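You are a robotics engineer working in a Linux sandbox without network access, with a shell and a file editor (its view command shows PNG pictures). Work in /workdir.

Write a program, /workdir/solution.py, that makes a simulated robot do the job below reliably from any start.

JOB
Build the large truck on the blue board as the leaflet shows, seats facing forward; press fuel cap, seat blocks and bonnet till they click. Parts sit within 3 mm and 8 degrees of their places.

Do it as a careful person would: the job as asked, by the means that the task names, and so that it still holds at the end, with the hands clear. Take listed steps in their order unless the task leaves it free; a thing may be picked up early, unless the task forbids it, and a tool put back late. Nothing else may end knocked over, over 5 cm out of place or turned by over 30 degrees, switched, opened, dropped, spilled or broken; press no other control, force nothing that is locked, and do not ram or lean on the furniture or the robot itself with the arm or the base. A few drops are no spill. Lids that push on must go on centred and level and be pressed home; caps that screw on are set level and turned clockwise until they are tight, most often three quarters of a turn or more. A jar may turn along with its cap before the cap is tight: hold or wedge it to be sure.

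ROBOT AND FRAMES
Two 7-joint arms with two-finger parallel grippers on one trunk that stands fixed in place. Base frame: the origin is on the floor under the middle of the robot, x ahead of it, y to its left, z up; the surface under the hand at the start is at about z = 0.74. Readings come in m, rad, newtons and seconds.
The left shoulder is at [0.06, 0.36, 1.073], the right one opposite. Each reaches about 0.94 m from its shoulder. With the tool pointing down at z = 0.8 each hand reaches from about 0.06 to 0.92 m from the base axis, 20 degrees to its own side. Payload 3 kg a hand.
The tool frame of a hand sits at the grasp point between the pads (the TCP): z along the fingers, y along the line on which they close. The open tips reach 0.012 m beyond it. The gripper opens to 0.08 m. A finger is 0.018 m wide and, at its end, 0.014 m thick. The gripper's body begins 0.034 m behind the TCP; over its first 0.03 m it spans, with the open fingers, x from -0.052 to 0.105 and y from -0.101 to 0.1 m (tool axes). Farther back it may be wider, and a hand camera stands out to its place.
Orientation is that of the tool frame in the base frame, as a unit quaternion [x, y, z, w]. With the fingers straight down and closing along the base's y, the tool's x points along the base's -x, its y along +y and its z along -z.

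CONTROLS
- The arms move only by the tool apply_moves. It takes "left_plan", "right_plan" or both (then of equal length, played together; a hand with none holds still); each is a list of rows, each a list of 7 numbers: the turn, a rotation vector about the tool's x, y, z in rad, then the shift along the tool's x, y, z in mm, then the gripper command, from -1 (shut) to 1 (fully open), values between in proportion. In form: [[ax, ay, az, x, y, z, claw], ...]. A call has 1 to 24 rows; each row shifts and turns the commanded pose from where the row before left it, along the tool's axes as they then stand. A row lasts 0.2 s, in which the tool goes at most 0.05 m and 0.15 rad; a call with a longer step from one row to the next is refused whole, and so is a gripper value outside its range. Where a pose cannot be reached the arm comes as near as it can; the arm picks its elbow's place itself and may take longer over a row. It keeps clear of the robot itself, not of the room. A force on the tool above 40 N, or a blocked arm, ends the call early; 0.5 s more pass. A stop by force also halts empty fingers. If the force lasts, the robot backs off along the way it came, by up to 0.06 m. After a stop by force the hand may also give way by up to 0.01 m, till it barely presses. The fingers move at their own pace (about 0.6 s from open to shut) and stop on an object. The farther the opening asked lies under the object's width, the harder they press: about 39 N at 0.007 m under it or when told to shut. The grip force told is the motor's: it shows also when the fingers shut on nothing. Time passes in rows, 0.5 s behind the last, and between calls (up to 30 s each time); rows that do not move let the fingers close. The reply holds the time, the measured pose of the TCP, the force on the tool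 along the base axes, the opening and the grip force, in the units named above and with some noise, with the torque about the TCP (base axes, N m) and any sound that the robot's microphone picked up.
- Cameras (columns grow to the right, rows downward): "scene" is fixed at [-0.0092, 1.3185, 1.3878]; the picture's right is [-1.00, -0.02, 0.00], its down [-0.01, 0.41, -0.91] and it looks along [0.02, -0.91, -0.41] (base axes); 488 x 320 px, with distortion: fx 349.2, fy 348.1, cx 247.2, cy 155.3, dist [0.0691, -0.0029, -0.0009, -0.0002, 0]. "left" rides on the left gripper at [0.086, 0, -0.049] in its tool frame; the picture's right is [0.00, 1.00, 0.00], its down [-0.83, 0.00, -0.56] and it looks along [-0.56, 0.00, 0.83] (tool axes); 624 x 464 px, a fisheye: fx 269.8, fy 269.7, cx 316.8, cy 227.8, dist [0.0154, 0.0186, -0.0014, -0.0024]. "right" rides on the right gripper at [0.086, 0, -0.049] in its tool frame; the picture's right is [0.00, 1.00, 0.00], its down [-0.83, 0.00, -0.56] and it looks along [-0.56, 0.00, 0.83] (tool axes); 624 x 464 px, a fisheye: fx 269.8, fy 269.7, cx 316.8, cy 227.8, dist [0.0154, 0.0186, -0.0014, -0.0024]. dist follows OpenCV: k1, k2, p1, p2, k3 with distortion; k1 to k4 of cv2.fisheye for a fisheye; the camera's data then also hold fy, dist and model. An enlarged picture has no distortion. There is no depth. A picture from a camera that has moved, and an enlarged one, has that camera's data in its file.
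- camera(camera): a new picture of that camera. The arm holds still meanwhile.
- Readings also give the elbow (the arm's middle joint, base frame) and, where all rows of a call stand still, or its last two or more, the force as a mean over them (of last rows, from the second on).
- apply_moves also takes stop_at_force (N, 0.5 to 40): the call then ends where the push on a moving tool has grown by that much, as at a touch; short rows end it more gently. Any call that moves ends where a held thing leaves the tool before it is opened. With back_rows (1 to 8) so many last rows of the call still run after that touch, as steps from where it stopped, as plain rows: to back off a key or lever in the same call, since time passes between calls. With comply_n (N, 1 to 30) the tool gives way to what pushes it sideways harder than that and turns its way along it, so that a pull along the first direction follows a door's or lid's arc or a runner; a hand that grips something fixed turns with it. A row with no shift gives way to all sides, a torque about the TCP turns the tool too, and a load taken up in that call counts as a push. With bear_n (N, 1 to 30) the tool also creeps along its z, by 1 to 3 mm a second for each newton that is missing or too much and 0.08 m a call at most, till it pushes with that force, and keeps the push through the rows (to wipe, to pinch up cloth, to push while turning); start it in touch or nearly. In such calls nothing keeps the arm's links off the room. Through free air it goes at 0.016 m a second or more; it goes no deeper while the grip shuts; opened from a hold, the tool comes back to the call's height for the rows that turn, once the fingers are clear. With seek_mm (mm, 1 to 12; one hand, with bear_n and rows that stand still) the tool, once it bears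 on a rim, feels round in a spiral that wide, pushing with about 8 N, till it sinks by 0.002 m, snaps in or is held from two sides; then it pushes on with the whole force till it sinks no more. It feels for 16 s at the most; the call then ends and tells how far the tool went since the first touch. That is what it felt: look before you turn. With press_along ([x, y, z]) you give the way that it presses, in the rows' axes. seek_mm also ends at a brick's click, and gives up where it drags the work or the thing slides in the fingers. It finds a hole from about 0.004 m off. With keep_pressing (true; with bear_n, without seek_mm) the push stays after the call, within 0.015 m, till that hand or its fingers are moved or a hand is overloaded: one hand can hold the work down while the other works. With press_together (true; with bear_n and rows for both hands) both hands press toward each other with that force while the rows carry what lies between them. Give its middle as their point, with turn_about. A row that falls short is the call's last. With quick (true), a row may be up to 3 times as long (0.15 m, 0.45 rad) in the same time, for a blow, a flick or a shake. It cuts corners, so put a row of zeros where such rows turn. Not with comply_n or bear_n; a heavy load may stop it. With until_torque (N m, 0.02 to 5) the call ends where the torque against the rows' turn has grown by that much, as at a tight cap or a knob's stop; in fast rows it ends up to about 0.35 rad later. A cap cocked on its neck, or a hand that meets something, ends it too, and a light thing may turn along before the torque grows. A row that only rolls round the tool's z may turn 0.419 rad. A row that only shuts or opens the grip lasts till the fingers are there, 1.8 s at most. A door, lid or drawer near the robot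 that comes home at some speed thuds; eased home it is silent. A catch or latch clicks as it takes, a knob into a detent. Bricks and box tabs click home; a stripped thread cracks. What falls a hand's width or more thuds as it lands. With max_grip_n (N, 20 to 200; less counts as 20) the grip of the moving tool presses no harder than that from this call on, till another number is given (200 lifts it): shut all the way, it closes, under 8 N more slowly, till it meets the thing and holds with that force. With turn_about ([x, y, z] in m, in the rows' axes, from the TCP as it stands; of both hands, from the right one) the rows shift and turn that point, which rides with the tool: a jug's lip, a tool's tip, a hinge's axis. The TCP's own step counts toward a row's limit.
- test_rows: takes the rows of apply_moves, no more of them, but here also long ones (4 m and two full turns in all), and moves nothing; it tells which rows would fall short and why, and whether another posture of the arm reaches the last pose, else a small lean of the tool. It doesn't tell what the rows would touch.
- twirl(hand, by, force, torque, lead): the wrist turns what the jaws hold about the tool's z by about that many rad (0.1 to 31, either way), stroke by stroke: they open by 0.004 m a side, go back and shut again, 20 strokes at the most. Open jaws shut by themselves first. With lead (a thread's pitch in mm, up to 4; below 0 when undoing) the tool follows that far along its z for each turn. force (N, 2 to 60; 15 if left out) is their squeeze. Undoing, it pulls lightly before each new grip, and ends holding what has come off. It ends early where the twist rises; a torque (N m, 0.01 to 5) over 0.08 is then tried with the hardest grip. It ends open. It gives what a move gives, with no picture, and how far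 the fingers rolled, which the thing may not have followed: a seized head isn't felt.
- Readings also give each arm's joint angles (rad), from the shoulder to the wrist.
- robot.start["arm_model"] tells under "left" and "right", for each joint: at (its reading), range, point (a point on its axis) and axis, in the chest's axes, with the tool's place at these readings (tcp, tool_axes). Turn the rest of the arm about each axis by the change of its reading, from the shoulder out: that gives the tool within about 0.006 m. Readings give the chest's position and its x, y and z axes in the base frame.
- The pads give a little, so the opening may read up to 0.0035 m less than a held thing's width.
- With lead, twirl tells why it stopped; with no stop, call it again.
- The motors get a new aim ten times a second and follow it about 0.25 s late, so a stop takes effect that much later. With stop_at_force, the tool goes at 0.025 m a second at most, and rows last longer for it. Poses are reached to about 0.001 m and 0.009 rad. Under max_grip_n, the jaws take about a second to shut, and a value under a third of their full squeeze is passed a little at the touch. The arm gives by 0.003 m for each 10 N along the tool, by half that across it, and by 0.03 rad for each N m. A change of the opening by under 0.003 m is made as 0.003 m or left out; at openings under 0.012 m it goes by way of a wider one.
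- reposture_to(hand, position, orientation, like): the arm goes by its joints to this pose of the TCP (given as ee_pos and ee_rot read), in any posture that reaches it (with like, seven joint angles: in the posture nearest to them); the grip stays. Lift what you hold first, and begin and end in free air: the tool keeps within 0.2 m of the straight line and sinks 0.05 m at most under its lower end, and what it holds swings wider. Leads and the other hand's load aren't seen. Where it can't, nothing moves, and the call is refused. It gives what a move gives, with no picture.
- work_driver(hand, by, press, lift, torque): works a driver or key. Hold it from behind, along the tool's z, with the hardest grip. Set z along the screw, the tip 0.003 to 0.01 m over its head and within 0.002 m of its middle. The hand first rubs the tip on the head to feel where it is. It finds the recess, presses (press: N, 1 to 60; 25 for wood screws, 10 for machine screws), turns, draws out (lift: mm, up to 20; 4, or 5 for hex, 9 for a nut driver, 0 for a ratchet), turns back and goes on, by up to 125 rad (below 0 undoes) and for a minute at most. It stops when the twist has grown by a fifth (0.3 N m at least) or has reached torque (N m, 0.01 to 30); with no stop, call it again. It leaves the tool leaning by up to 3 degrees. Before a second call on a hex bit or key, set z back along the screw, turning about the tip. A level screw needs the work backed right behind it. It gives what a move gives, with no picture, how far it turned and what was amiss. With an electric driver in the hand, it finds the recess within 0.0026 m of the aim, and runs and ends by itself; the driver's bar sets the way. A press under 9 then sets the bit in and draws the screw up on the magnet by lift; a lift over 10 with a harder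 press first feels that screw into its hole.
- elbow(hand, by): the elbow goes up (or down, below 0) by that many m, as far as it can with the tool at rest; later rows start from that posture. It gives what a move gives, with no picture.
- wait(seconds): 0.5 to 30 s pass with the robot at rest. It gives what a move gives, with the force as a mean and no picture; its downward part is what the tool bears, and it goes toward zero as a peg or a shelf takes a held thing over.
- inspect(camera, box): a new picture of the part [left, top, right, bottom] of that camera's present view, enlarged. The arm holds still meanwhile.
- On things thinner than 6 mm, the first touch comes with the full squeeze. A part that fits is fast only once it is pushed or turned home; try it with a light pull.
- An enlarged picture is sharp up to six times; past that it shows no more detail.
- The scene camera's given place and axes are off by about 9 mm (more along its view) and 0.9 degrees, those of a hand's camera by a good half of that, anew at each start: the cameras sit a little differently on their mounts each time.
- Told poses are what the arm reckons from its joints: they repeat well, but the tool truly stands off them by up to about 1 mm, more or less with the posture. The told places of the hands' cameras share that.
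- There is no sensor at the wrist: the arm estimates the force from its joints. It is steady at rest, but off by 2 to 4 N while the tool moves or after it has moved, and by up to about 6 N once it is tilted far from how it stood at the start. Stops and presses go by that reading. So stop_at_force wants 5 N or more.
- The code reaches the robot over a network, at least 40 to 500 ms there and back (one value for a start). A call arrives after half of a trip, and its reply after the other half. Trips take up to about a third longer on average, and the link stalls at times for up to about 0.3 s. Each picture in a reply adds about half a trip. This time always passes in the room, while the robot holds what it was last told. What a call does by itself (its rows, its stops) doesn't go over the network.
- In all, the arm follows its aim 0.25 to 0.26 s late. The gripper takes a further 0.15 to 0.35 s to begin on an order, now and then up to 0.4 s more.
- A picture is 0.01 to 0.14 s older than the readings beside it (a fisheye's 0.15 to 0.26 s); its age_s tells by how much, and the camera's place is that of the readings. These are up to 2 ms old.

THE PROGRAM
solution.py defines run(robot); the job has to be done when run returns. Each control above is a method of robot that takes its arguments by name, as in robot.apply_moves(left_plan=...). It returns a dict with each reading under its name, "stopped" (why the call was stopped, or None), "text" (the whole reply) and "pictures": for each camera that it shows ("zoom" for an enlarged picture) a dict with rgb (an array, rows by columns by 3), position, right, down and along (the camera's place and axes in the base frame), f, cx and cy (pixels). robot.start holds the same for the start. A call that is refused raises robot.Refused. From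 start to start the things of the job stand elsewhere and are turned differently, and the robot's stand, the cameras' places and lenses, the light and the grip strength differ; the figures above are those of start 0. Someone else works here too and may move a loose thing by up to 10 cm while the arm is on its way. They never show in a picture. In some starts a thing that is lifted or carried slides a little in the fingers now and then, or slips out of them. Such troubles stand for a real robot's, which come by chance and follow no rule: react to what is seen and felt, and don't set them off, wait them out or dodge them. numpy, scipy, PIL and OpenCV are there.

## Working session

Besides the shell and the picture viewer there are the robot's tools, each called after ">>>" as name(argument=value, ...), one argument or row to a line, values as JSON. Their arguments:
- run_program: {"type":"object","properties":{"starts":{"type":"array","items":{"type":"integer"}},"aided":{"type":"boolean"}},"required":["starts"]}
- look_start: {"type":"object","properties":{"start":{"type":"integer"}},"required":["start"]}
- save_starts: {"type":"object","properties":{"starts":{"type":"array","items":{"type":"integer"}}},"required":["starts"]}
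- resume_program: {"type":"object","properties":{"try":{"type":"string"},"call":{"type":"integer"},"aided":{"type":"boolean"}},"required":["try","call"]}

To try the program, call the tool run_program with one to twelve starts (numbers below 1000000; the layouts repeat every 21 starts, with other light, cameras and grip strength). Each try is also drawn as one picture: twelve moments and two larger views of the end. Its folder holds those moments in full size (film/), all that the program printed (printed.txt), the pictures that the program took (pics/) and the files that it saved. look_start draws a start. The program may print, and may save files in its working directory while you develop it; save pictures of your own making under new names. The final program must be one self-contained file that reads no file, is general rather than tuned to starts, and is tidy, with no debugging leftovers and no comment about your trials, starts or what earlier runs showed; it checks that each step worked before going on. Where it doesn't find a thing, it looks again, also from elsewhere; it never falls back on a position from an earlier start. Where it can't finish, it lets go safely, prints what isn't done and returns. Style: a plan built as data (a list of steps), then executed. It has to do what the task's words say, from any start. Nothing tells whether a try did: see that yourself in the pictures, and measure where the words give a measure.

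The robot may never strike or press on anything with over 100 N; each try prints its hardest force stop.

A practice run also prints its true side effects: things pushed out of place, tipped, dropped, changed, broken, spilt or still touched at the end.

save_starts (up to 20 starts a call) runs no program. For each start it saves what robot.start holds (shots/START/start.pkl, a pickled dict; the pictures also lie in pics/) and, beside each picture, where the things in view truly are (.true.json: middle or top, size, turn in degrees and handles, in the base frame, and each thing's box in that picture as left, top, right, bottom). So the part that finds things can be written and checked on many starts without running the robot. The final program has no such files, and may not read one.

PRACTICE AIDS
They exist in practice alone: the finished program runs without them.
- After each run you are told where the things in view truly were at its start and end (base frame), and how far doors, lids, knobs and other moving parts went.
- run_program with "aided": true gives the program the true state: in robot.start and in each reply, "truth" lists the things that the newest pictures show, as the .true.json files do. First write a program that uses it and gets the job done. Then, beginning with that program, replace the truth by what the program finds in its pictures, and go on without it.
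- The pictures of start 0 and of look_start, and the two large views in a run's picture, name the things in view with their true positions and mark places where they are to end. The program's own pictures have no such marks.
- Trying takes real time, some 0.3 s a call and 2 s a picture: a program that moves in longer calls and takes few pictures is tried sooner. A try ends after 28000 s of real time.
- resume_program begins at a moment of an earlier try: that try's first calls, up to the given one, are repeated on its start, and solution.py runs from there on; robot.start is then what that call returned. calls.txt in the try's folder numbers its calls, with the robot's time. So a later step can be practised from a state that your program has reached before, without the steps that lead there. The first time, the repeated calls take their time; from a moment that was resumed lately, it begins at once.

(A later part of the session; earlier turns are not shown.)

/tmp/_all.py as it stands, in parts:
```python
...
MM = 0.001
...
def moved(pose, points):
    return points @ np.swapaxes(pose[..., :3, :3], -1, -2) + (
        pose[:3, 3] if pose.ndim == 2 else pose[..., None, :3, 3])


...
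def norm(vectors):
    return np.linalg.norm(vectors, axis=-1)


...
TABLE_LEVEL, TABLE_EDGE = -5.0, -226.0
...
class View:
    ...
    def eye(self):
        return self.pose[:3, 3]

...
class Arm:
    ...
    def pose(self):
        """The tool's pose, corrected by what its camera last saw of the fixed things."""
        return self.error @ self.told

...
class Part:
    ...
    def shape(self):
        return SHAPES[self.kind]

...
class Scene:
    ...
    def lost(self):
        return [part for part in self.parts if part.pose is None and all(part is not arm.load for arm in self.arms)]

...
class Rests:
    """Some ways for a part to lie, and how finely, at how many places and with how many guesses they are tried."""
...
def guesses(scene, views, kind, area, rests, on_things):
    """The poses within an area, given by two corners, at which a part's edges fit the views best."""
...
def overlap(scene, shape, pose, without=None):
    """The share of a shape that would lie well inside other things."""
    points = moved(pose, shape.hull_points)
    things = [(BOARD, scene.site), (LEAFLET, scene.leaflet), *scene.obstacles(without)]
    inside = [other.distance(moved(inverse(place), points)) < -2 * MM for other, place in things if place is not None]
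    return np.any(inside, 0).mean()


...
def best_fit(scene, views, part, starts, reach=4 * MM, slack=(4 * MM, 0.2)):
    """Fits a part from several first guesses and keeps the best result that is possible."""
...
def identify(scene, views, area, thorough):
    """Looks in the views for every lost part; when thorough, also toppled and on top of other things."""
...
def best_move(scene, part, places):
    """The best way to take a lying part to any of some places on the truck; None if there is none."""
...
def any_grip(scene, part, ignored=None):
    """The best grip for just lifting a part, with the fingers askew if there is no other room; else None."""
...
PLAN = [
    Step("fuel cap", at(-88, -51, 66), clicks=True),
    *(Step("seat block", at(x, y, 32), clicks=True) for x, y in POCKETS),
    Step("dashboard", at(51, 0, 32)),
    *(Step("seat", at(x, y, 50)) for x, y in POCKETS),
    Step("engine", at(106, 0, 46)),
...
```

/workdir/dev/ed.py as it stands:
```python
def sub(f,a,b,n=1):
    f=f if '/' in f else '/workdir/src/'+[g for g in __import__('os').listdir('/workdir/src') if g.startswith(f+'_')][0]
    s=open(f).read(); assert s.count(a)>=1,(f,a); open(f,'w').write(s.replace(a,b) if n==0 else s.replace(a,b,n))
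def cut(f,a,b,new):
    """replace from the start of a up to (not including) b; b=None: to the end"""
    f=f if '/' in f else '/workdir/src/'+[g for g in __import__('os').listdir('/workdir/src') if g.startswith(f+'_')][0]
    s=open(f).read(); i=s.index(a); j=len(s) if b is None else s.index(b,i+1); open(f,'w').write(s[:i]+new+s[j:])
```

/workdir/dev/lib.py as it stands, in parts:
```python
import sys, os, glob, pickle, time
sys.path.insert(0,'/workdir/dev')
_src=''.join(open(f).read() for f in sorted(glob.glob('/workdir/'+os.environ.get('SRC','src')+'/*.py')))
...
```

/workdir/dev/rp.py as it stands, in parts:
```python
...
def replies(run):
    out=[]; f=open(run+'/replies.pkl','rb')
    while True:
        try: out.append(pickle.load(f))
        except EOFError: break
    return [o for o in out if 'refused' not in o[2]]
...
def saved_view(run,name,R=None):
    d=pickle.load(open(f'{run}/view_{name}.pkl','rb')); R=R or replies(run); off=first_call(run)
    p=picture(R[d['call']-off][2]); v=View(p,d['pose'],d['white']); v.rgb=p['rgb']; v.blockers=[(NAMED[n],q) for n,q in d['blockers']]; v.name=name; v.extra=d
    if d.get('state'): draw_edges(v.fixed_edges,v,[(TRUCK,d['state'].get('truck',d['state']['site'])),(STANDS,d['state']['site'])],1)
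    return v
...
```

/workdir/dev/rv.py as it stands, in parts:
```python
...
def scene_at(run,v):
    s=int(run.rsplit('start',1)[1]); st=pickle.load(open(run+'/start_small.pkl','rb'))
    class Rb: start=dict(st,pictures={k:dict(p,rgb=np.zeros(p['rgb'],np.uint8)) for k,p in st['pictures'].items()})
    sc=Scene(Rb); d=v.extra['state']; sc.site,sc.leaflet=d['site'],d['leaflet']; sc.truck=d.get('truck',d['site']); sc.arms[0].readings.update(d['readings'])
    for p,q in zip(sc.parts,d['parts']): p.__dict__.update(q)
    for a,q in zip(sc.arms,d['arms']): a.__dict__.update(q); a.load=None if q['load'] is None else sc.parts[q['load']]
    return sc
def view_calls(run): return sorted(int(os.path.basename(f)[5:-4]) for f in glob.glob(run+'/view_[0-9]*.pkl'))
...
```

View /workdir/runs/039_start9/film.png

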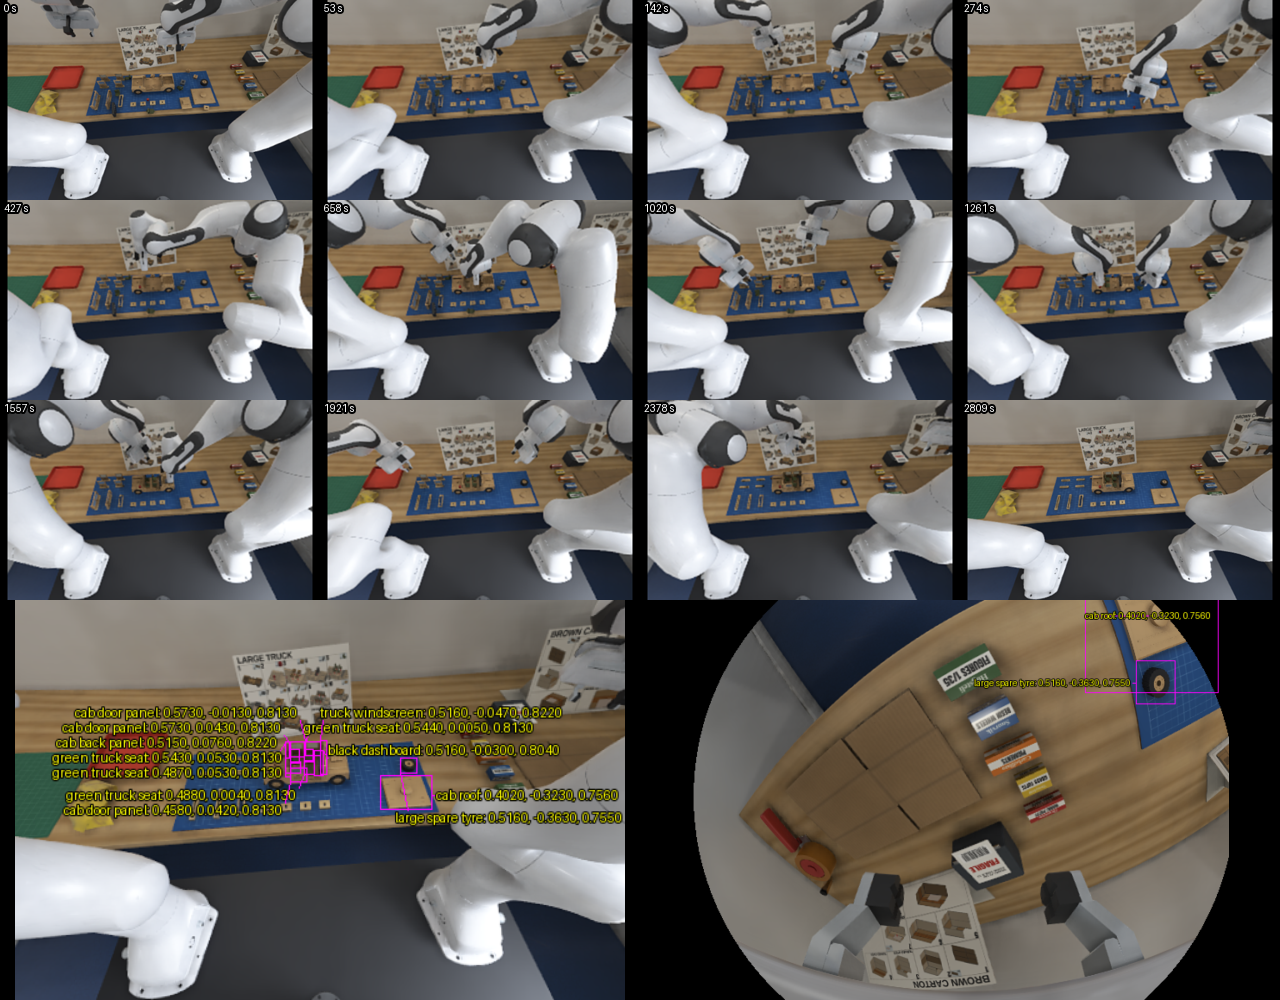

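```bash
cd /workdir; cat src/g_search.py; sed -n '587,625p;703,790p' runs/039_start9/log.txt | grep -v "] look" | cut -c1-170
```

```text
# ---------------------------------------------------------------- finding the parts

CELL, LEVEL, DIRECTIONS = 2 * MM, 5 * MM, 12


def overhead(view, image, low, size, level):
    """An image of a view, of any scale, as it lies on a level plane; rows run along x."""
    scale = image.shape[1] / view.size[0]
    middle = (view.middle + 0.5) * scale - 0.5
    lens = np.array([[view.focal * scale, 0, middle[0]], [0, view.focal * scale, middle[1]], [0, 0, 1]])
    plane = np.c_[[0, CELL, 0], [CELL, 0, 0], np.r_[low, level] - view.eye]
    return cv2.warpPerspective(image, lens @ view.pose[:3, :3].T @ plane, tuple(size[::-1].tolist()),
                               flags=cv2.WARP_INVERSE_MAP | cv2.INTER_LINEAR)


def edge_images(view, colour, known, floor):
    """Small images of the edges that no known thing explains, one for each level direction in which
    the colour lies beside the edge, and last an image of how much each pixel counts."""
    scale = min(1.0, (view.eye[2] - floor) / view.focal / (0.7 * MM))
    image, likeness = (cv2.resize(whole, None, fx=scale, fy=scale, interpolation=cv2.INTER_AREA)
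                       for whole in (view.image, view.likeness(colour)))
    down, right = np.gradient(image, axis=(0, 1))
    xx, xy, yy = (right * right).sum(-1), (right * down).sum(-1), (down * down).sum(-1)
    angle, strength = np.arctan2(2 * xy, xx - yy) / 2, np.sqrt(np.hypot(2 * xy, xx - yy))
    strength = np.maximum(0, strength - 0.5 * view.noise)
    strength = strength / (strength + view.noise)
    draw_edges(strength, view, known, 0)
    pixels = np.stack(np.meshgrid(*map(np.arange, strength.shape[::-1])), -1).astype(np.float32)
    across = np.stack([np.cos(angle), np.sin(angle)], -1)
    flat = (pixels / scale - view.middle) / view.focal
    heading = unit((np.dstack([across, -(flat * across).sum(-1)]) @ view.pose[:3, :3].T)[..., :2]).astype(np.float32)
    beside = [strength * view.read(pixels + 2.5 * side * across, likeness) for side in SIDES]
    turns = np.arange(DIRECTIONS) * 2 * np.pi / DIRECTIONS
    cosines = heading @ np.float32([np.cos(turns), np.sin(turns)])
    edges = np.where(cosines > 0, beside[0][..., None], beside[1][..., None]) * (cosines ** 2) ** 2
    edges = cv2.dilate(edges, np.ones((3, 3), np.uint8))[1::2, 1::2]
    weight = (view.rays(pixels[1::2, 1::2] / scale)[..., 2:] ** 12).astype(np.float32)
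    return np.dstack([edges * weight, weight])


def evidence(views, colour, known, low, size, floor, levels):
    """For each level, cell and direction: how well the views agree on an edge there."""
    total = np.zeros((levels, *size, DIRECTIONS + 1), np.float32)
    for view in views:
        footprint = np.argwhere(overhead(view, np.ones(view.size[::-1], np.uint8), low, size, floor))
        if len(footprint):
            first, last = footprint.min(0), footprint.max(0) + 1
            images = edge_images(view, colour, known, floor)
            for level in range(levels):
                total[level, first[0]:last[0], first[1]:last[1]] += overhead(
                    view, images, low + first * CELL, last - first, floor + level * LEVEL)
    return (255 * total[..., :-1] / (total[..., -1:] + 0.02)).astype(np.uint8)


@dataclass(frozen=True)
class Rests:
    """Some ways for a part to lie, and how finely, at how many places and with how many guesses they are tried."""
    sides: int
    slants: int
    step: float
    effort: float
    guesses: int


UPRIGHT, ON_A_SIDE = Rests(1, 0, 3 * MM, 1.5e8, 5), Rests(6, 0, 4 * MM, 1e9, 10)
SLANTED, ANYHOW = Rests(6, 60, 7 * MM, 4e8, 16), Rests(6, 150, 7 * MM, 1.5e8, 16)


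@functools.lru_cache(None)
def templates(kind, rests):
    """The rotations that a part may rest in, the height of its centre in each, and for each some edge
    samples as (level, x cell, y cell, direction) about that centre."""
    shape, numbers = SHAPES[kind], np.arange(rests.slants)
    heights, turns = 1 - (2 * numbers + 1) / max(1, rests.slants), numbers * 2.39996
    spread = np.c_[np.sqrt(1 - heights ** 2)[:, None] * np.c_[np.cos(turns), np.sin(turns)], heights]
    ups = [*np.vstack([np.eye(3)[::-1], -np.eye(3)])[:rests.sides], *spread]
    yaws = int(2 * np.pi * shape.radius / rests.step)
    spins = turn_matrix(np.arange(yaws)[:, None] * 2 * np.pi / yaws * UP)
    rotations, centre_heights, samples = [], [], []
    for up in ups:
        rest = Rotation.align_vectors([UP], [up])[0].as_matrix()
        index = shape.edges_facing(shape.centre + up)
        index = index[np.abs(shape.tangents[index] @ up) < 0.75]
        if len(index) < 10:
            continue
        lengths = 1 + (np.minimum(shape.side_a[index] @ up, shape.side_b[index] @ up) < 0.05)
        index = np.repeat(index, lengths)
        index = index[np.linspace(0, len(index) - 1, 48).astype(int)]
        points, across = (shape.points[index] - shape.centre) @ rest.T, np.cross(shape.tangents[index] @ rest.T, UP)
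        outward = (shape.side_a + shape.side_b)[index] @ rest.T + shape.drawn[index, None] * -points
        across *= np.where((across * outward).sum(1) > 0, -1, 1)[:, None]
        height = -((shape.corners - shape.centre) @ up).min()
        points, across = points @ np.swapaxes(spins, 1, 2), across @ np.swapaxes(spins, 1, 2)
        direction = np.round(np.arctan2(across[..., 1], across[..., 0]) / (2 * np.pi) * DIRECTIONS) % DIRECTIONS
        samples.append(np.dstack([(points[..., 2] + height) / LEVEL, points[..., :2] / CELL, direction]))
        rotations.append(spins @ rest)
        centre_heights.append(np.full(yaws, height))
    return np.vstack(rotations), np.concatenate(centre_heights), np.vstack(samples).round().astype(int)


def best_matches(volume, places, samples):
    """The best pairs of a template and a place in a volume of evidence, as (score, template, place)."""
    offsets = (samples @ np.array(volume.strides)).astype(np.int32)
    volume, starts = volume.ravel(), (places * DIRECTIONS).astype(np.int32)
    best, turns, pairs = np.zeros(len(places), int), np.zeros(len(places), int), []
    for turn, row in enumerate(offsets):
        scores = volume[row[:, None] + starts].sum(0, dtype=np.uint16)
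        pairs.append((scores.max(), turn, places[scores.argmax()]))
        turns[scores > best], best = turn, np.maximum(best, scores)
    return sorted([*pairs, *zip(best, turns, places)], reverse=True)[:3000]


def guesses(scene, views, kind, area, rests, on_things):
    """The poses within an area, given by two corners, at which a part's edges fit the views best."""
    shape, floor = SHAPES[kind], scene.site[2, 3] + TABLE_LEVEL * MM
    rotations, heights, samples = templates(kind, rests)
    border = np.abs(samples[..., 1:3]).max()
    low, size = area[0] - border * CELL, np.ceil((area[1] - area[0]) / CELL).astype(int) + 2 * border
    grid = low + np.moveaxis(np.indices(size), 0, -1) * CELL
    ground = np.minimum(scene.relief().height(grid), np.inf if on_things else scene.site[2, 3])
    ground = np.round((ground - floor) / LEVEL).clip(0, 24).astype(np.uint8)
    grounds = [ground, *(change(ground, np.ones((15, 15), np.uint8)) for change in (cv2.erode, cv2.dilate))]
    known = [(BOARD, scene.site), *scene.obstacles()]
    volume = evidence(views, shape.colour, known, low, size, floor, int(ground.max()) + samples[..., 0].max() + 1)

    edges = volume[np.median(samples[..., 0]).astype(int) + 1].max(-1)
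    busy = cv2.blur(edges.astype(np.float32), (2 * border, 2 * border))
    allowed = np.zeros(size, bool)
    allowed[border:-border, border:-border] = scene.is_on_table(grid)[border:-border, border:-border]
    cells = np.flatnonzero(allowed)
    cells = cells[np.argsort(-busy.ravel()[cells])[:int(rests.effort / samples[..., 0].size)]]
    places = np.unique(np.concatenate([cells + ground.size * level.ravel()[cells].astype(int) for level in grounds]))
    found = []
    for _, turn, place in best_matches(volume, places, samples):
        level, x, y = np.unravel_index(place, volume.shape[:3])
        centre = np.r_[grid[x, y], floor + level * LEVEL + heights[turn]]
        pose = frame(centre - rotations[turn] @ shape.centre, rotations[turn])
        if len(found) < rests.guesses and all(apart(kind, pose, other) > 6 * MM for other in found):
            found.append(pose)
    return found


def overlap(scene, shape, pose, without=None):
    """The share of a shape that would lie well inside other things."""
    points = moved(pose, shape.hull_points)
    things = [(BOARD, scene.site), (LEAFLET, scene.leaflet), *scene.obstacles(without)]
    inside = [other.distance(moved(inverse(place), points)) < -2 * MM for other, place in things if place is not None]
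    return np.any(inside, 0).mean()


def may_be_printed(scene, shape, pose):
    """Whether a pose is so near the leaflet that it may stem from the pictures on it."""
    if scene.leaflet is None:
        return False
    return LEAFLET.distance(moved(inverse(scene.leaflet) @ pose, shape.corners)).min() < 6 * MM


def best_fit(scene, views, part, starts, reach=4 * MM, slack=(4 * MM, 0.2)):
    """Fits a part from several first guesses and keeps the best result that is possible."""
    shape, obstacles, fits = part.shape, scene.obstacles(part), [Fit(None, 0.0, 0)]
    twins = [other.centre for other in scene.lying(part.kind) if other is not part]
    for start in starts:
        centre = moved(start, shape.centre)
        near = [view for view in views if view.holds(view.project(centre)[0], -40)]
        near.sort(key=lambda view: norm(view.eye - centre))
        result = fit(near[:3], shape, start, obstacles, reach, slack)
        result.score *= min(1.0, result.count / (0.25 * len(shape.points)))
        result.score *= max(0, 1 - 5 * overlap(scene, shape, result.pose, part))
        if part.pose is None:
            doubts = sum(apart(part.kind, result.pose, empty) < 8 * MM for empty in part.not_at)
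            result.score *= 0.7 ** (doubts + 2 * may_be_printed(scene, shape, result.pose))
        if all(norm(moved(result.pose, shape.centre) - twin) > 9 * MM for twin in twins):
            fits.append(result)
    return max(fits, key=lambda result: result.score)


def find_leaflet(scene, views):
    """The pose of the leaflet's lower edge, where pale paper meets the table; None if it does not show."""
    floor = scene.site[2, 3] + TABLE_LEVEL * MM
    low, size = scene.site[:2, 3] + [0.0, -0.8], np.array([250, 800])
    pale = sum(overhead(view, np.minimum(1, 8 * view.likeness("grey")) * (view.image[..., 1] > 4.0), low, size, floor)
               for view in views)
    seen = sum(overhead(view, np.ones(view.size[::-1], np.float32), low, size, floor) for view in views)
    pale = pale / np.maximum(seen, 1)
    spots = np.array([(x, y, TABLE_LEVEL) for x in range(-400, 401, 10) for y in range(135, 340, 3)]) * MM
    poses = scene.site @ shifted(np.array([at(yaw=yaw) for yaw in range(-24, 25, 2)])[:, None], spots)
    poses = poses.reshape(-1, 4, 4)

    def paleness(xs, y):
        points = moved(poses, np.array([(x, y, 0) for x in xs]) * MM)[..., :2]
        cells = ((points - low) / CELL + 0.5).astype(int).clip(0, size - 1)
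        return pale[cells[..., 0], cells[..., 1]].mean(1)

    along = range(-200, 201, 25)
    scores = paleness(along, 3) - paleness(along, -5) - 0.2 * paleness((-240, -220, 220, 240), 3)
    log("leaflet", scores.max(), rep(inverse(scene.site) @ poses[scores.argmax()]))  #dev
    return poses[scores.argmax()] if scores.max() > 0.4 else None


def identify(scene, views, area, thorough):
    """Looks in the views for every lost part; when thorough, also toppled and on top of other things."""
    for part in scene.lost():
        starts = [] if part.taken_from is None else [part.taken_from]
        starts += [scene.truck @ step.place for step in PLAN if step.kind == part.kind and (starts or part.not_at)]
        starts += [scene.site @ pose @ lean for pose in STAND_POSES.get(part.kind, ()) for lean in LEANS]
        likely = [] if part.kind in STAND_POSES else [ANYHOW if part.kind == "seat" else UPRIGHT]
        for rests in likely + [ON_A_SIDE, SLANTED] * thorough:
            starts += guesses(scene, views, part.kind, area, rests, thorough)
        result = best_fit(scene, views, part, starts)
        log("identify", part.kind, thorough, result.score, result.pose is not None and rep(inverse(scene.site) @ result.pose))  #dev
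        if result.score > FAIR_FIT:
            part.pose = result.pose


def views_from(scene, way, targets, distance, radius):
    """Views from one direction of as many targets as the cameras can get at."""
    views = []
    for target in targets:
        try:
            views.append(scene.view_of(target, distance, radius, lambda eyes: 30 * (1 - unit(eyes - target) @ way)))
        except Trouble:
            log("no view", traceback.format_exc().splitlines()[-1])  #dev
            continue
    return views


def survey(scene):
    """Searches the whole working area, and again from other places while a part is missing."""
    corners = moved(scene.site, np.array([(-540, TABLE_EDGE - 15, 0), (540, 260, 0)]) * MM)[:, :2]
    area, views = (corners.min(0), corners.max(0)), []
    for xs, ys in ((range(-420, 421, 168), (-150, 100)), (range(336, -337, -168), (-190, -25, 150))):
        spots = [(x, y, 0) for turn, x in enumerate(xs) for y in ys[::(-1) ** turn]]
        views += views_from(scene, UP, moved(scene.site, np.array(spots) * MM), 0.28, 0.168)
        if scene.leaflet is None:
            scene.leaflet = find_leaflet(scene, views)
        identify(scene, views, area, thorough=False)
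        if not scene.lost():
            return
    identify(scene, views, area, thorough=True)


def search_near(scene, point):
    """Searches round the place where a part was last known, and then everywhere."""
    point = np.r_[point[:2], scene.site[2, 3]]
    corners = point + np.array([(1, 1, 0), (1, -1, 0), (-1, -1, 0), (-1, 1, 0)]) * 0.055
    views = views_from(scene, UP, corners, 0.25, 0.15)
    identify(scene, views, (point[:2] - 0.14, point[:2] + 0.14), thorough=True)
    if scene.lost():
        survey(scene)


def field_for(part):
    """The radius of a picture that shows a part and enough round it."""
    return 0.055 + 0.5 * part.shape.radius


def close_look(scene, part, unlike=UP):
    """A near view of a part, from a direction unlike a given one."""
    relief, points = scene.relief(part), moved(part.pose, part.shape.hull_points[::4]) + MM * UP

    def rate(eyes):
        sight = unit(eyes - part.centre)
        hidden = 1 - relief.shows(points, eyes).mean(1)
        return 5 * hidden + 8 * np.maximum(0, sight @ unlike - 0.5) + 6 * (sight[:, 2] - 0.85) ** 2

    return scene.view_of(part.centre, 0.13 + part.shape.radius, field_for(part), rate)
[734 1910s] === STEP 14 door
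[738 1925s] refit door 0.48 [-0.75 -1.7  -1.77  2.6  -8.21 -0.62]
[738 1925s] move 0.39 [('left', 4, (0, 0), array([   0.,   -0.,   59., -180.,    0., -180.]))]
[743 1935s] refit door 0.56 [  0.4   -0.34   2.61 -95.21  -5.7   13.44]
[745 1942s] closed 4.1 4.02 [ 0.7  -0.   -0.8  -0.   -1.95 -0.  ] 20.9
[748 1956s]   reply left [-0.2  2.   1.8] ['stopped in row 9 (left hand): the held thing left the tool; the commanded pose is now the measured one']
[748 1956s] Trouble the left hand was stopped: stopped in row 9 (left hand): the held thing left the tool; the commanded pose is now the measured one 
[748 1956s] --- again 14 door
[756 1968s] identify door True 0.41 [-102.17   36.56  129.36    0.77   14.73 -177.69]
[760 1985s] review dashboard 0.84
[760 1985s] CHECK dashboard 0.43 0.43 680 [-0.15  0.47 -0.11 18.55  4.75  0.96]
[760 1985s] review seat 0.86
[760 1985s] CHECK seat 0.36 0.36 803 [ 0.15  0.09  0.43  1.37 -2.51  4.4 ]
[760 1985s] review seat 0.95
[760 1985s] CHECK seat 0.35 0.35 887 [-0.25  0.26  0.38  0.97 -0.01  1.25]
[760 1985s] review seat 0.91
[760 1985s] CHECK seat 0.33 0.33 844 [ 0.35  0.11  0.46  0.52 -2.2   2.73]
[760 1985s] review seat 0.91
[760 1985s] CHECK seat 0.34 0.35 846 [ 0.16  0.07  0.38  0.66  2.55 -0.55]
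[760 1985s] review engine 0.0
[760 1985s] review back panel 0.83
[760 1985s] CHECK back panel 0.51 0.51 476 [ 0.1   0.07  0.03  5.77 -1.78 -0.62]
[760 1985s] review windscreen 0.77
[760 1985s] CHECK windscreen 0.47 0.47 552 [ 0.2   0.02  0.05 -4.21  0.93 -0.54]
[763 1998s] refit door 0.68 [ 0.25  0.11 -0.33 -3.68  2.53 -0.41]
[763 1998s] move 0.7 [('left', 4, (0, 0), array([ -4.,   0.,  66.,   0., -15., 180.]))]
[769 2013s] refit door 0.34 [ -0.15  -1.3    1.13 -15.16  -0.8   11.02]
[771 2020s] closed 4.1 4.02 [ 0.05 -0.   -0.01  0.   -3.38  0.  ] 21.0
[776 2034s] no vantage 1 <run_path>.Trouble: no camera gets a view of the place
[851 2184s] === STEP 17 door
[853 2188s] refit door 0.19 [  0.72   0.71  -0.52 -11.64  18.82  -3.71]
[853 2188s] Trouble the door was not where it had been 
[853 2188s] --- again 17 door
[861 2207s] identify door True 0.47 [-143.9   -29.77   24.93    2.52   84.84  -87.53]
[868 2238s] review dashboard 0.79
[868 2238s] CHECK dashboard 0.43 0.42 629 [-0.02  0.04 -0.05  6.96  3.16  0.04]
[868 2238s] review seat 0.81
[868 2238s] CHECK seat 0.33 0.33 751 [ 0.19  0.13  0.34  0.85 -1.04  2.28]
[868 2238s] review seat 0.86
[868 2238s] CHECK seat 0.34 0.34 797 [-0.17  0.31  0.2   0.61 -2.37 -0.42]
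[868 2238s] review seat 0.84
[868 2238s] CHECK seat 0.31 0.31 772 [ 0.41  0.16  0.38  0.23 -1.14  3.51]
[868 2238s] review seat 0.91
[868 2238s] CHECK seat 0.34 0.34 847 [ 0.25  0.12  0.31  0.05  0.16 -2.41]
[868 2238s] review engine 0.0
[868 2238s] review back panel 0.76
[868 2238s] CHECK back panel 0.53 0.53 435 [ 0.29 -0.13 -0.06  0.32 -2.18 -0.82]
[868 2238s] review windscreen 0.74
[868 2238s] CHECK windscreen 0.49 0.49 531 [ 0.22  0.04 -0.02 -4.99  0.48  0.36]
[868 2238s] review door 0.81
[868 2238s] CHECK door 0.53 0.53 276 [ 0.11  0.09 -0.08 -1.24 -1.54  1.63]
[868 2238s] review door 0.91
[868 2238s] CHECK door 0.51 0.51 314 [ 0.04  0.23 -0.01  4.23  0.37  0.55]
[868 2238s] review door 0.95
[868 2238s] CHECK door 0.54 0.54 326 [ 0.26  0.03 -0.12 -0.97 -0.01 -4.35]
[870 2254s] refit door 0.04 [ -2.26  -2.61  -1.57 -86.67 -39.43  44.71]
[870 2254s] Trouble the door was not where it had been 
[870 2254s] --- again 17 door
[878 2267s] identify door True 0.31 [ -98.98   39.27   55.6  -179.71   -2.44    2.73]
[883 2292s] review dashboard 0.77
[883 2292s] CHECK dashboard 0.42 0.42 629 [-0.03  0.18 -0.08 10.19  3.41  0.39]
[883 2292s] review seat 0.8
[883 2292s] CHECK seat 0.33 0.34 747 [ 0.23  0.12  0.29  0.09 -2.72  2.17]
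[883 2292s] review seat 0.88
[883 2292s] CHECK seat 0.34 0.34 798 [-0.21  0.33  0.16  1.77 -1.51 -0.39]
[883 2292s] review seat 0.84
[883 2292s] CHECK seat 0.33 0.33 783 [ 0.39  0.12  0.35 -0.18 -1.25  3.11]
[883 2292s] review seat 0.9
[883 2292s] CHECK seat 0.35 0.35 841 [ 0.25  0.12  0.3   0.41  0.64 -2.77]
[883 2292s] review engine 0.0
[883 2292s] review back panel 0.77
[883 2292s] CHECK back panel 0.52 0.52 435 [ 0.24 -0.05  0.01  3.23 -1.69 -1.37]
[883 2292s] review windscreen 0.74
[883 2292s] CHECK windscreen 0.49 0.49 531 [ 0.27  0.06  0.01 -4.22  0.19  0.2 ]
[883 2292s] review door 0.81
[883 2292s] CHECK door 0.5 0.5 276 [ 0.1   0.05 -0.12 -1.79 -1.28  2.27]
[883 2292s] review door 0.91
[883 2292s] CHECK door 0.5 0.5 314 [ 0.07  0.13 -0.06  2.96  0.21 -0.29]
[883 2292s] review door 0.95
[883 2292s] CHECK door 0.53 0.53 326 [ 0.26 -0.04 -0.15 -2.15  0.2  -4.05]
[885 2304s] refit door 0.22 [ -5.29  -2.05   0.94 -12.28 124.28  42.36]
[887 2308s] OTHER WAY UP door [  1.29  -2.34  21.67 -58.85  -1.64 -61.21 -45.44   8.98 -46.88   9.54 -29.   -42.98] [-131.87   39.09   61.65   89.93   19.9    90.21]
[887 2308s] refit door 0.25 [ -0.54  -0.11  -2.14 -74.39 -87.07  29.7 ]
[887 2308s]   joint 0.29 [-0.07 -0.05 -0.21 -2.66  5.64  2.43] [-131.81   39.02   61.44   90.01   20.22   90.05]
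[887 2308s] move 4.93 [('left', 50, (0, 0), array([  0.,   9.,   5., -90.,  75.,   0.])), ('right', 4, (0, 0), array([  0.,   0.,  64.,   0.,   0., 180.]))]
[892 2324s] refit door 0.09 [ -0.67   0.68  -0.24  14.78   1.7  -21.34]
[892 2324s] Trouble the door was not where it had been 
[892 2324s] --- again 17 door
[901 2339s] identify door True 0.16 [-119.1   -11.28  129.74  179.17   -1.41 -156.71]
```

```bash
cd /workdir; cat dev/rv.py | head -60; cat dev/t_lost.py | head -40; ls runs/039_start9/view_* | sed 's/.*view_//; s/.pkl//' | sort -n | awk '$1>740' | tr '\n' ' '
```

```text
from rp import *
def scene_at(run,v):
    s=int(run.rsplit('start',1)[1]); st=pickle.load(open(run+'/start_small.pkl','rb'))
    class Rb: start=dict(st,pictures={k:dict(p,rgb=np.zeros(p['rgb'],np.uint8)) for k,p in st['pictures'].items()})
    sc=Scene(Rb); d=v.extra['state']; sc.site,sc.leaflet=d['site'],d['leaflet']; sc.truck=d.get('truck',d['site']); sc.arms[0].readings.update(d['readings'])
    for p,q in zip(sc.parts,d['parts']): p.__dict__.update(q)
    for a,q in zip(sc.arms,d['arms']): a.__dict__.update(q); a.load=None if q['load'] is None else sc.parts[q['load']]
    return sc
def view_calls(run): return sorted(int(os.path.basename(f)[5:-4]) for f in glob.glob(run+'/view_[0-9]*.pkl'))
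if __name__=='__main__':
    # rv.py RUN [-n] call... : overlays of what the program believed
    run='runs/'+sys.argv[1]; R=replies(run); C=view_calls(run); ims=[]; names=[]
    for c in [a for a in sys.argv[2:] if a[0]!='-']:
        c=min(C,key=lambda k:abs(k-int(c))); v=saved_view(run,c,R); sc=scene_at(run,v)
        ims.append(overlay(v,[] if '-n' in sys.argv else sc.obstacles())); names.append(str(c))
    sheet('/tmp/a.png',ims,names=names,sc=1 if len(ims)<3 else 0.7 if len(ims)<7 else 0.5)
def scene_cp(run,name,call=None,R=None):
    class V: extra=dict(state=pickle.load(open(f'{run}/cp_{name}.pkl','rb')))
    sc=scene_at(run,V)
    if call: sc.arms[0].readings.update((R or replies(run))[call-first_call(run)][2])
    return sc
from rv import *
CASES=[('025_start8',525,533,'windscreen',(-253,-73)),('025_start9',852,860,'door',(-422,127)),('025_start9',1165,1175,'door',(-267,51)),('025_start9',1177,1185,'door',(-267,51)),
('025_start1',776,784,'windscreen',(-376,-110)),('025_start9',219,230,'seat block',(381,-234)),('025_start9',721,729,'windscreen',(-382,-110)),('024_start5',396,406,'seat block',(9,-27)),
('025_start9',932,990,'door',(-422,127)),('025_start8',533,595,'windscreen',(-253,-73)),('025_start9',807,815,'door',(-230,20))]
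for r,a,b,kind,xy in CASES if len(sys.argv)<2 else [CASES[int(k)] for k in sys.argv[1:]]:
    run='runs/'+r; R=replies(run); V=[saved_view(run,c,R) for c in view_calls(run) if a<c<=b]; sc=scene_at(run,V[-1]); del R
    if len(V)>8:
        c=moved(sc.site,np.array([(-540,TABLE_EDGE-15,0),(540,260,0)])*MM)[:,:2]; area=(c.min(0),c.max(0))
    else:
        V=V[-4:]; p=np.mean([(v.eye+v.pose[:3,2]*(sc.site[2,3]-v.eye[2])/v.pose[2,2])[:2] for v in V],0); area=(p-0.14,p+0.14)
    print(r,a,kind,xy,len(V),len(sc.lost()),end=' '); t=time.time(); identify(sc,V,area,True); print('   %.0fs'%(time.time()-t))
743 750 752 754 756 758 760 763 769 778 779 781 782 784 785 790 791 795 798 806 807 809 810 812 813 819 820 823 828 836 837 839 840 842 843 849 850 853 855 857 859 861 865 868 870 872 874 876 878 880 883 885 887 892 895 897 899 901 904 906 908 910 912 914 916 918 920 922 924 926 928 930 932 934 936 940 942 944 946 948 950 952 954 956 958 960 962 964 966 968 970 974 976 978 980 982 984 986 988 990 992 994 996 998 1003 1005 1007 1009 1012 1014 1016 1018 1020 1022 1024 1026 1028 1030 1032 1034 1036 1038 1040 1042 1044 1046 1048 1050 1052 1054 
```

```bash
cd /workdir; export OMP_NUM_THREADS=1 OPENBLAS_NUM_THREADS=1; python3 dev/rv.py 039_start9 -n 756 853 857 870 887 897 2>&1 | tail -3; python3 - <<'E'
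import sys; sys.path.insert(0,'/workdir/dev')
from rv import *
run='runs/039_start9'; R=replies(run)
for c in (743,752,756,760,790,820,849,853,857,861,870,885,892,901,1054):
    t=R[c][2].get('truth') if c<len(R) else None
    if t: print(c,[ (x.get('middle'),x.get('turn')) for x in t if 'door' in str(x.get('name',''))] if isinstance(t,list) else type(t))
E
```

```text
743 [(None, None), (None, None), (None, None), (None, None)]
752 [(None, None), (None, None), (None, None), (None, None)]
756 [(None, None), (None, None), (None, None), (None, None)]
760 [(None, None), (None, None), (None, None), (None, None)]
790 [(None, None), (None, None), (None, None), (None, None)]
820 [(None, None), (None, None), (None, None), (None, None)]
849 [(None, None), (None, None), (None, None), (None, None)]
853 [(None, None), (None, None), (None, None), (None, None)]
857 [(None, None), (None, None), (None, None), (None, None)]
861 [(None, None), (None, None), (None, None), (None, None)]
870 [(None, None), (None, None), (None, None), (None, None)]
885 [(None, None), (None, None), (None, None), (None, None)]
892 [(None, None), (None, None), (None, None), (None, None)]
901 [(None, None), (None, None), (None, None), (None, None)]
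1054 [(None, None), (None, None), (None, None), (None, None)]
```

View /tmp/a.png

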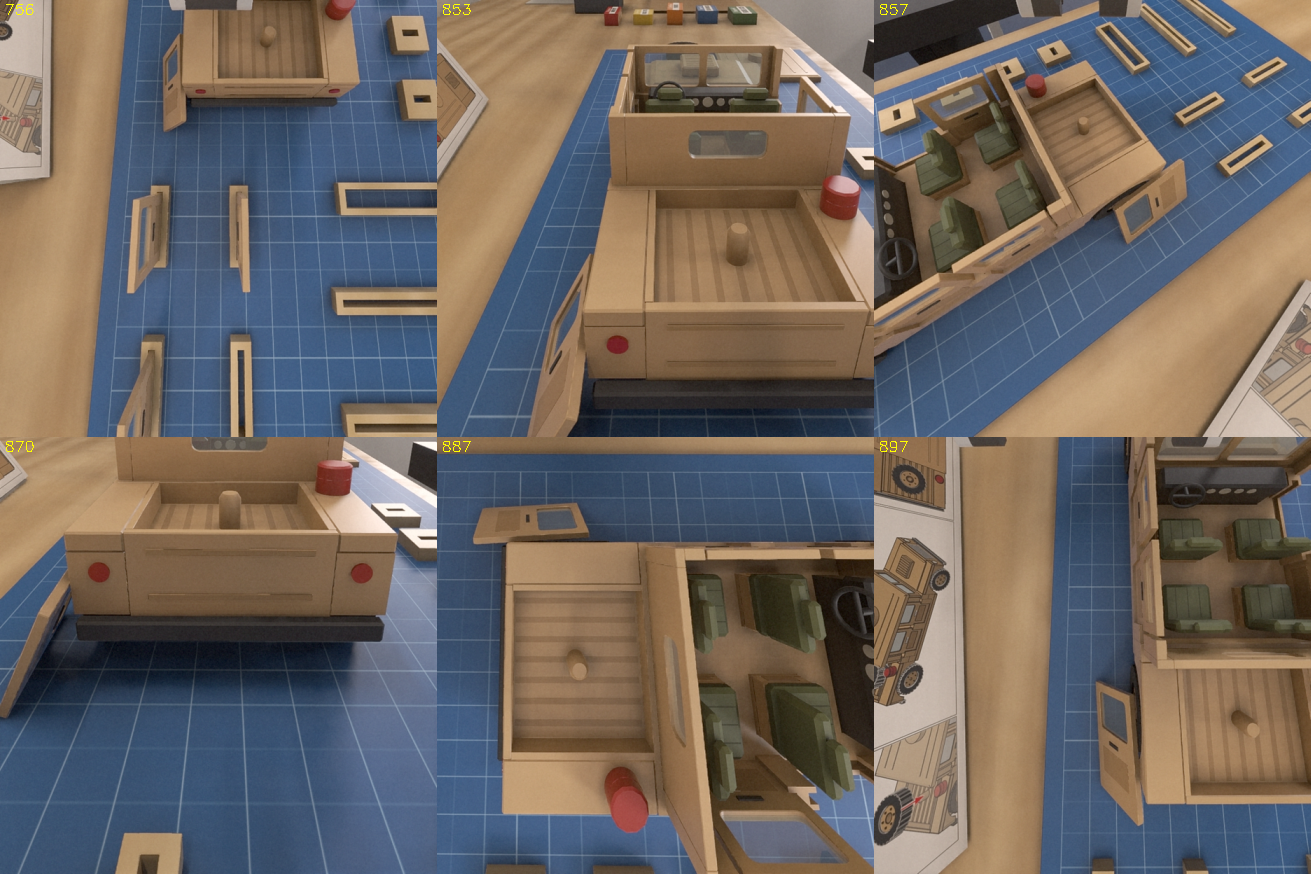

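```bash
cd /workdir; export OMP_NUM_THREADS=1 OPENBLAS_NUM_THREADS=1; cat > /tmp/d6.py <<'E'
import sys; sys.path.insert(0,'/workdir/dev')
from rv import *
import warnings; warnings.filterwarnings("ignore","Gimbal")
run='runs/039_start9'; R=replies(run)
print([x for x in R[861][2]['truth'] if 'door' in str(x)][2])
for a,b in ((748,756),(853,861),(870,878),(892,901)):
    V=[saved_view(run,c,R) for c in view_calls(run) if a<c<=b][-4:]; sc=scene_at(run,V[-1])
    p=np.mean([(v.eye+v.pose[:3,2]*(sc.site[2,3]-v.eye[2])/v.pose[2,2])[:2] for v in V],0); area=(p-0.14,p+0.14)
    part=[q for q in sc.lost() if q.kind=='door'][0]; true=np.array([0.591,0.147,0.768])
    print(a,len(V),p.round(3))
    for name,rests in (('side',Rests(6,0,4*MM,1e9,40)),('slant',Rests(6,60,7*MM,4e8,60)),('fine',Rests(6,200,7*MM,12e8,60))):
        t=time.time(); G=guesses(sc,V,'door',area,rests,True); t=time.time()-t
        near=[(k,g) for k,g in enumerate(G) if norm(moved(g,part.shape.centre)-true)<0.02][:5]
        print('  ',name,'%.0fs'%t,len(G),[(k,round(best_fit(sc,V,part,[g]).score,2)) for k,g in near], 'overlaps',np.round([overlap(sc,part.shape,g) for g in G[:16]],2))
E
python3 /tmp/d6.py
```

```text
{'name': 'cab door panel', 'centre': [0.591, 0.147, 0.768], 'size': [0.05, 0.004, 0.072], 'yaw': 3.0, 'tilt': 90, 'foot_top_z': [0.745, 0.791]}
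748 4 [0.6 0.1]
   side 4s 40 [] overlaps [0.   0.   0.   0.   0.   0.   0.   0.   0.   0.   0.   0.06 0.   0.   0.   0.  ]
   slant 5s 60 [] overlaps [0.02 0.   0.   0.01 0.   0.   0.   0.   0.   0.   0.   0.   0.   0.02 0.   0.  ]
   fine 11s 60 [] overlaps [0.02 0.   0.04 0.   0.   0.   0.   0.   0.   0.   0.   0.   0.07 0.   0.   0.  ]
853 4 [0.46 0.15]
   side 4s 40 [] overlaps [0.22 0.32 0.32 0.22 0.22 0.32 0.29 0.18 0.27 0.2  0.28 0.28 0.28 0.19 0.17 0.03]
   slant 4s 60 [(12, np.float64(0.56)), (33, np.float64(0.54)), (35, np.float64(0.07)), (48, np.float64(0.31)), (54, np.float64(0.2))] overlaps [0.22 0.32 0.22 0.22 0.32 0.22 0.2  0.19 0.32 0.28 0.28 0.28 0.   0.12 0.18 0.27]
   fine 11s 60 [(10, np.float64(0.43)), (20, np.float64(0.56)), (24, np.float64(0.48)), (27, np.float64(0.28)), (35, np.float64(0.07))] overlaps [0.23 0.   0.22 0.32 0.24 0.22 0.32 0.2  0.22 0.09 0.   0.2  0.   0.28 0.28 0.22]
870 4 [0.52 0.1 ]
   side 4s 40 [(10, np.float64(0.32)), (11, np.float64(0.33)), (15, np.float64(0.11)), (19, np.float64(0.09)), (29, np.float64(0.13))] overlaps [0.06 0.01 0.   0.   0.   0.   0.01 0.   0.   0.   0.   0.   0.   0.   0.05 0.  ]
   slant 5s 60 [(13, np.float64(0.11)), (18, np.float64(0.25)), (20, np.float64(0.13)), (23, np.float64(0.25)), (26, np.float64(0.61))] overlaps [0.01 0.06 0.01 0.   0.   0.   0.   0.07 0.   0.   0.   0.01 0.   0.   0.   0.  ]
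   fine 11s 60 [(28, np.float64(0.5)), (33, np.float64(0.6)), (36, np.float64(0.08)), (39, np.float64(0.32)), (45, np.float64(0.11))] overlaps [0.01 0.06 0.   0.01 0.02 0.03 0.   0.   0.   0.   0.02 0.   0.   0.   0.22 0.01]
892 4 [0.55 0.05]
   side 4s 40 [] overlaps [0. 0. 0. 0. 0. 0. 0. 0. 0. 0. 0. 0. 0. 0. 0. 0.]
   slant 5s 60 [(20, np.float64(0.61)), (36, np.float64(0.16)), (37, np.float64(0.11)), (50, np.float64(0.3)), (57, np.float64(0.07))] overlaps [0. 0. 0. 0. 0. 0. 0. 0. 0. 0. 0. 0. 0. 0. 0. 0.]
   fine 11s 60 [(49, np.float64(0.47))] overlaps [0. 0. 0. 0. 0. 0. 0. 0. 0. 0. 0. 0. 0. 0. 0. 0.]
```

```bash
cd /workdir; export OMP_NUM_THREADS=1 OPENBLAS_NUM_THREADS=1; nproc; rm -rf src_039; cp -r src src_039; python3 - <<'E'
import sys; sys.path.insert(0,'/workdir/dev')
from ed import *
sub('g','''ON_A_SIDE = Rests(1, 0, 3 * MM, 1.5e8, 5), Rests(6, 0, 4 * MM, 1e9, 10)
SLANTED, ANYHOW = Rests(6, 60, 7 * MM, 4e8, 16),''','''ON_A_SIDE = Rests(1, 0, 3 * MM, 1.5e8, 5), Rests(6, 0, 4 * MM, 1e9, 16)
SLANTED, ANYHOW = Rests(6, 60, 7 * MM, 4e8, 48),''')
E
cat > /tmp/d7.py <<'E'
import sys; sys.path.insert(0,'/workdir/dev')
from rv import *
import warnings; warnings.filterwarnings("ignore","Gimbal")
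run='runs/039_start9'; R=replies(run); true=np.array([0.591,0.147,0.768])
for a,b,n in ((748,756,4),(853,861,4),(870,878,4),(892,901,4),(901,958,99)):
    V=[saved_view(run,c,R) for c in view_calls(run) if a<c<=b][-n:]; sc=scene_at(run,V[-1])
    p=np.mean([(v.eye+v.pose[:3,2]*(sc.site[2,3]-v.eye[2])/v.pose[2,2])[:2] for v in V],0); area=(p-0.14,p+0.14)
    if n>4: c=moved(sc.site,np.array([(-540,TABLE_EDGE-15,0),(540,260,0)])*MM)[:,:2]; area=(c.min(0),c.max(0))
    part=sc.lost()[0]; t=time.time(); identify(sc,V,area,True)
    good=part.pose is not None and norm(part.centre-true)<0.005
    print('   ',a,len(V),'%.0fs'%(time.time()-t),good)
    if good and a>880 and n==4:
        m=best_move(sc,part,PLAN[17].places,broadly=True); g=any_grip(sc,part)
        print('move',m and (m.cost,[(g.arm.hand,g.width,g.skew) for g in m.grips]),'any',g and (g.arm.hand,g.width,g.skew))
E
(timeout 500 python3 /tmp/d7.py > /tmp/d7.out 2>&1 &) ; (SRC=src_039 timeout 500 python3 dev/t_lost.py > /tmp/lost_old.out 2>&1 &); timeout 500 python3 dev/t_lost.py > /tmp/lost_new.out 2>&1; cat /tmp/d7.out; echo OLD; cat /tmp/lost_old.out; echo NEW; cat /tmp/lost_new.out
```

```text
1
identify door True 0.46 [ -95.18   39.5    55.37 -179.7     1.23   -2.25]
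    748 4 18s False
identify door True 0.61 [-145.59  -39.93   25.05 -179.11   87.98   90.75]
    853 4 24s False
identify door True 0.61 [-167.92   73.63   23.54  -86.9   -62.97  -89.83]
    870 4 21s True
identify door True 0.61 [-167.99   73.54   23.68  -86.62  -62.94  -90.07]
    892 4 20s True
move (np.float64(7.075097936386574), [('left', np.float64(0.004020000000000003), (0, 0)), ('right', np.float64(0.0040200000000000045), (0, 0))]) any ('left', np.float64(0.07202), (0, 0))
identify door True 0.19 [ 169.98  210.65   76.83 -169.83   -4.88  161.62]
    901 27 53s False
OLD
025_start8 525 windscreen (-253, -73) 4 1 identify windscreen True 0.57 [-224.73  -76.15   12.55 -175.48  -88.86  174.48]
   18s
025_start9 852 door (-422, 127) 4 1 identify door True 0.15 [-216.31  212.18    0.99  -86.96  -13.49   21.23]
   16s
025_start9 1165 door (-267, 51) 4 1 identify door True 0.22 [-110.21  184.98   21.11  -86.59  -60.07   94.04]
   17s
025_start9 1177 door (-267, 51) 4 1 identify door True 0.54 [-267.23   55.42    7.94  -91.2    12.25  -90.42]
   17s
025_start1 776 windscreen (-376, -110) 4 1 identify windscreen True 0.6 [-375.81 -110.28   12.63 -171.25  -88.99  172.71]
   16s
025_start9 219 seat block (381, -234) 4 1 identify seat block True 0.49 [ 381.23 -234.66   10.33  -12.84    0.82  -90.5 ]
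   10s
025_start9 721 windscreen (-382, -110) 4 1 identify windscreen True 0.57 [-382.58 -109.98   11.07 -144.65  -89.74  144.62]
   15s
024_start5 396 seat block (9, -27) 4 1 identify seat block True 0.43 [   8.69  -26.64   48.49    0.47    0.29 -179.66]
   16s
025_start9 932 door (-422, 127) 27 1 identify door True 0.55 [-422.23  127.03    2.7  -106.93    0.21   94.27]
   35s
025_start8 533 windscreen (-253, -73) 27 1 identify windscreen True 0.51 [-224.78  -76.08   12.68  168.6   -89.21 -169.59]
   34s
025_start9 807 door (-230, 20) 4 1 identify door True 0.21 [-376.1   -51.93   34.99  177.67  -86.97  -87.49]
   10s
NEW
025_start8 525 windscreen (-253, -73) 4 1 identify windscreen True 0.57 [-224.73  -76.15   12.55 -175.48  -88.86  174.48]
   19s
025_start9 852 door (-422, 127) 4 1 identify door True 0.47 [-271.52   26.02   35.11  144.64  -89.56   34.06]
   17s
025_start9 1165 door (-267, 51) 4 1 identify door True 0.32 [ -98.25   38.91   59.92 -179.76    0.76    4.54]
   19s
025_start9 1177 door (-267, 51) 4 1 identify door True 0.54 [-267.23   55.42    7.94  -91.2    12.25  -90.42]
   18s
025_start1 776 windscreen (-376, -110) 4 1 identify windscreen True 0.6 [-375.81 -110.28   12.63 -171.25  -88.99  172.71]
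   16s
025_start9 219 seat block (381, -234) 4 1 identify seat block True 0.49 [ 381.17 -234.66   10.37  167.21   -1.06   90.58]
   12s
025_start9 721 windscreen (-382, -110) 4 1 identify windscreen True 0.57 [-382.58 -109.98   11.07 -144.65  -89.74  144.62]
   19s
024_start5 396 seat block (9, -27) 4 1 identify seat block True 0.43 [   8.69  -26.64   48.49    0.47    0.29 -179.66]
   19s
025_start9 932 door (-422, 127) 27 1 identify door True 0.55 [-422.23  127.03    2.7  -106.93    0.21   94.27]
   34s
025_start8 533 windscreen (-253, -73) 27 1 identify windscreen True 0.51 [-224.78  -76.08   12.68  168.6   -89.21 -169.59]
   37s
025_start9 807 door (-230, 20) 4 1 identify door True 0.31 [-153.49   24.09   51.25   49.97   51.02  132.56]
   11s
```

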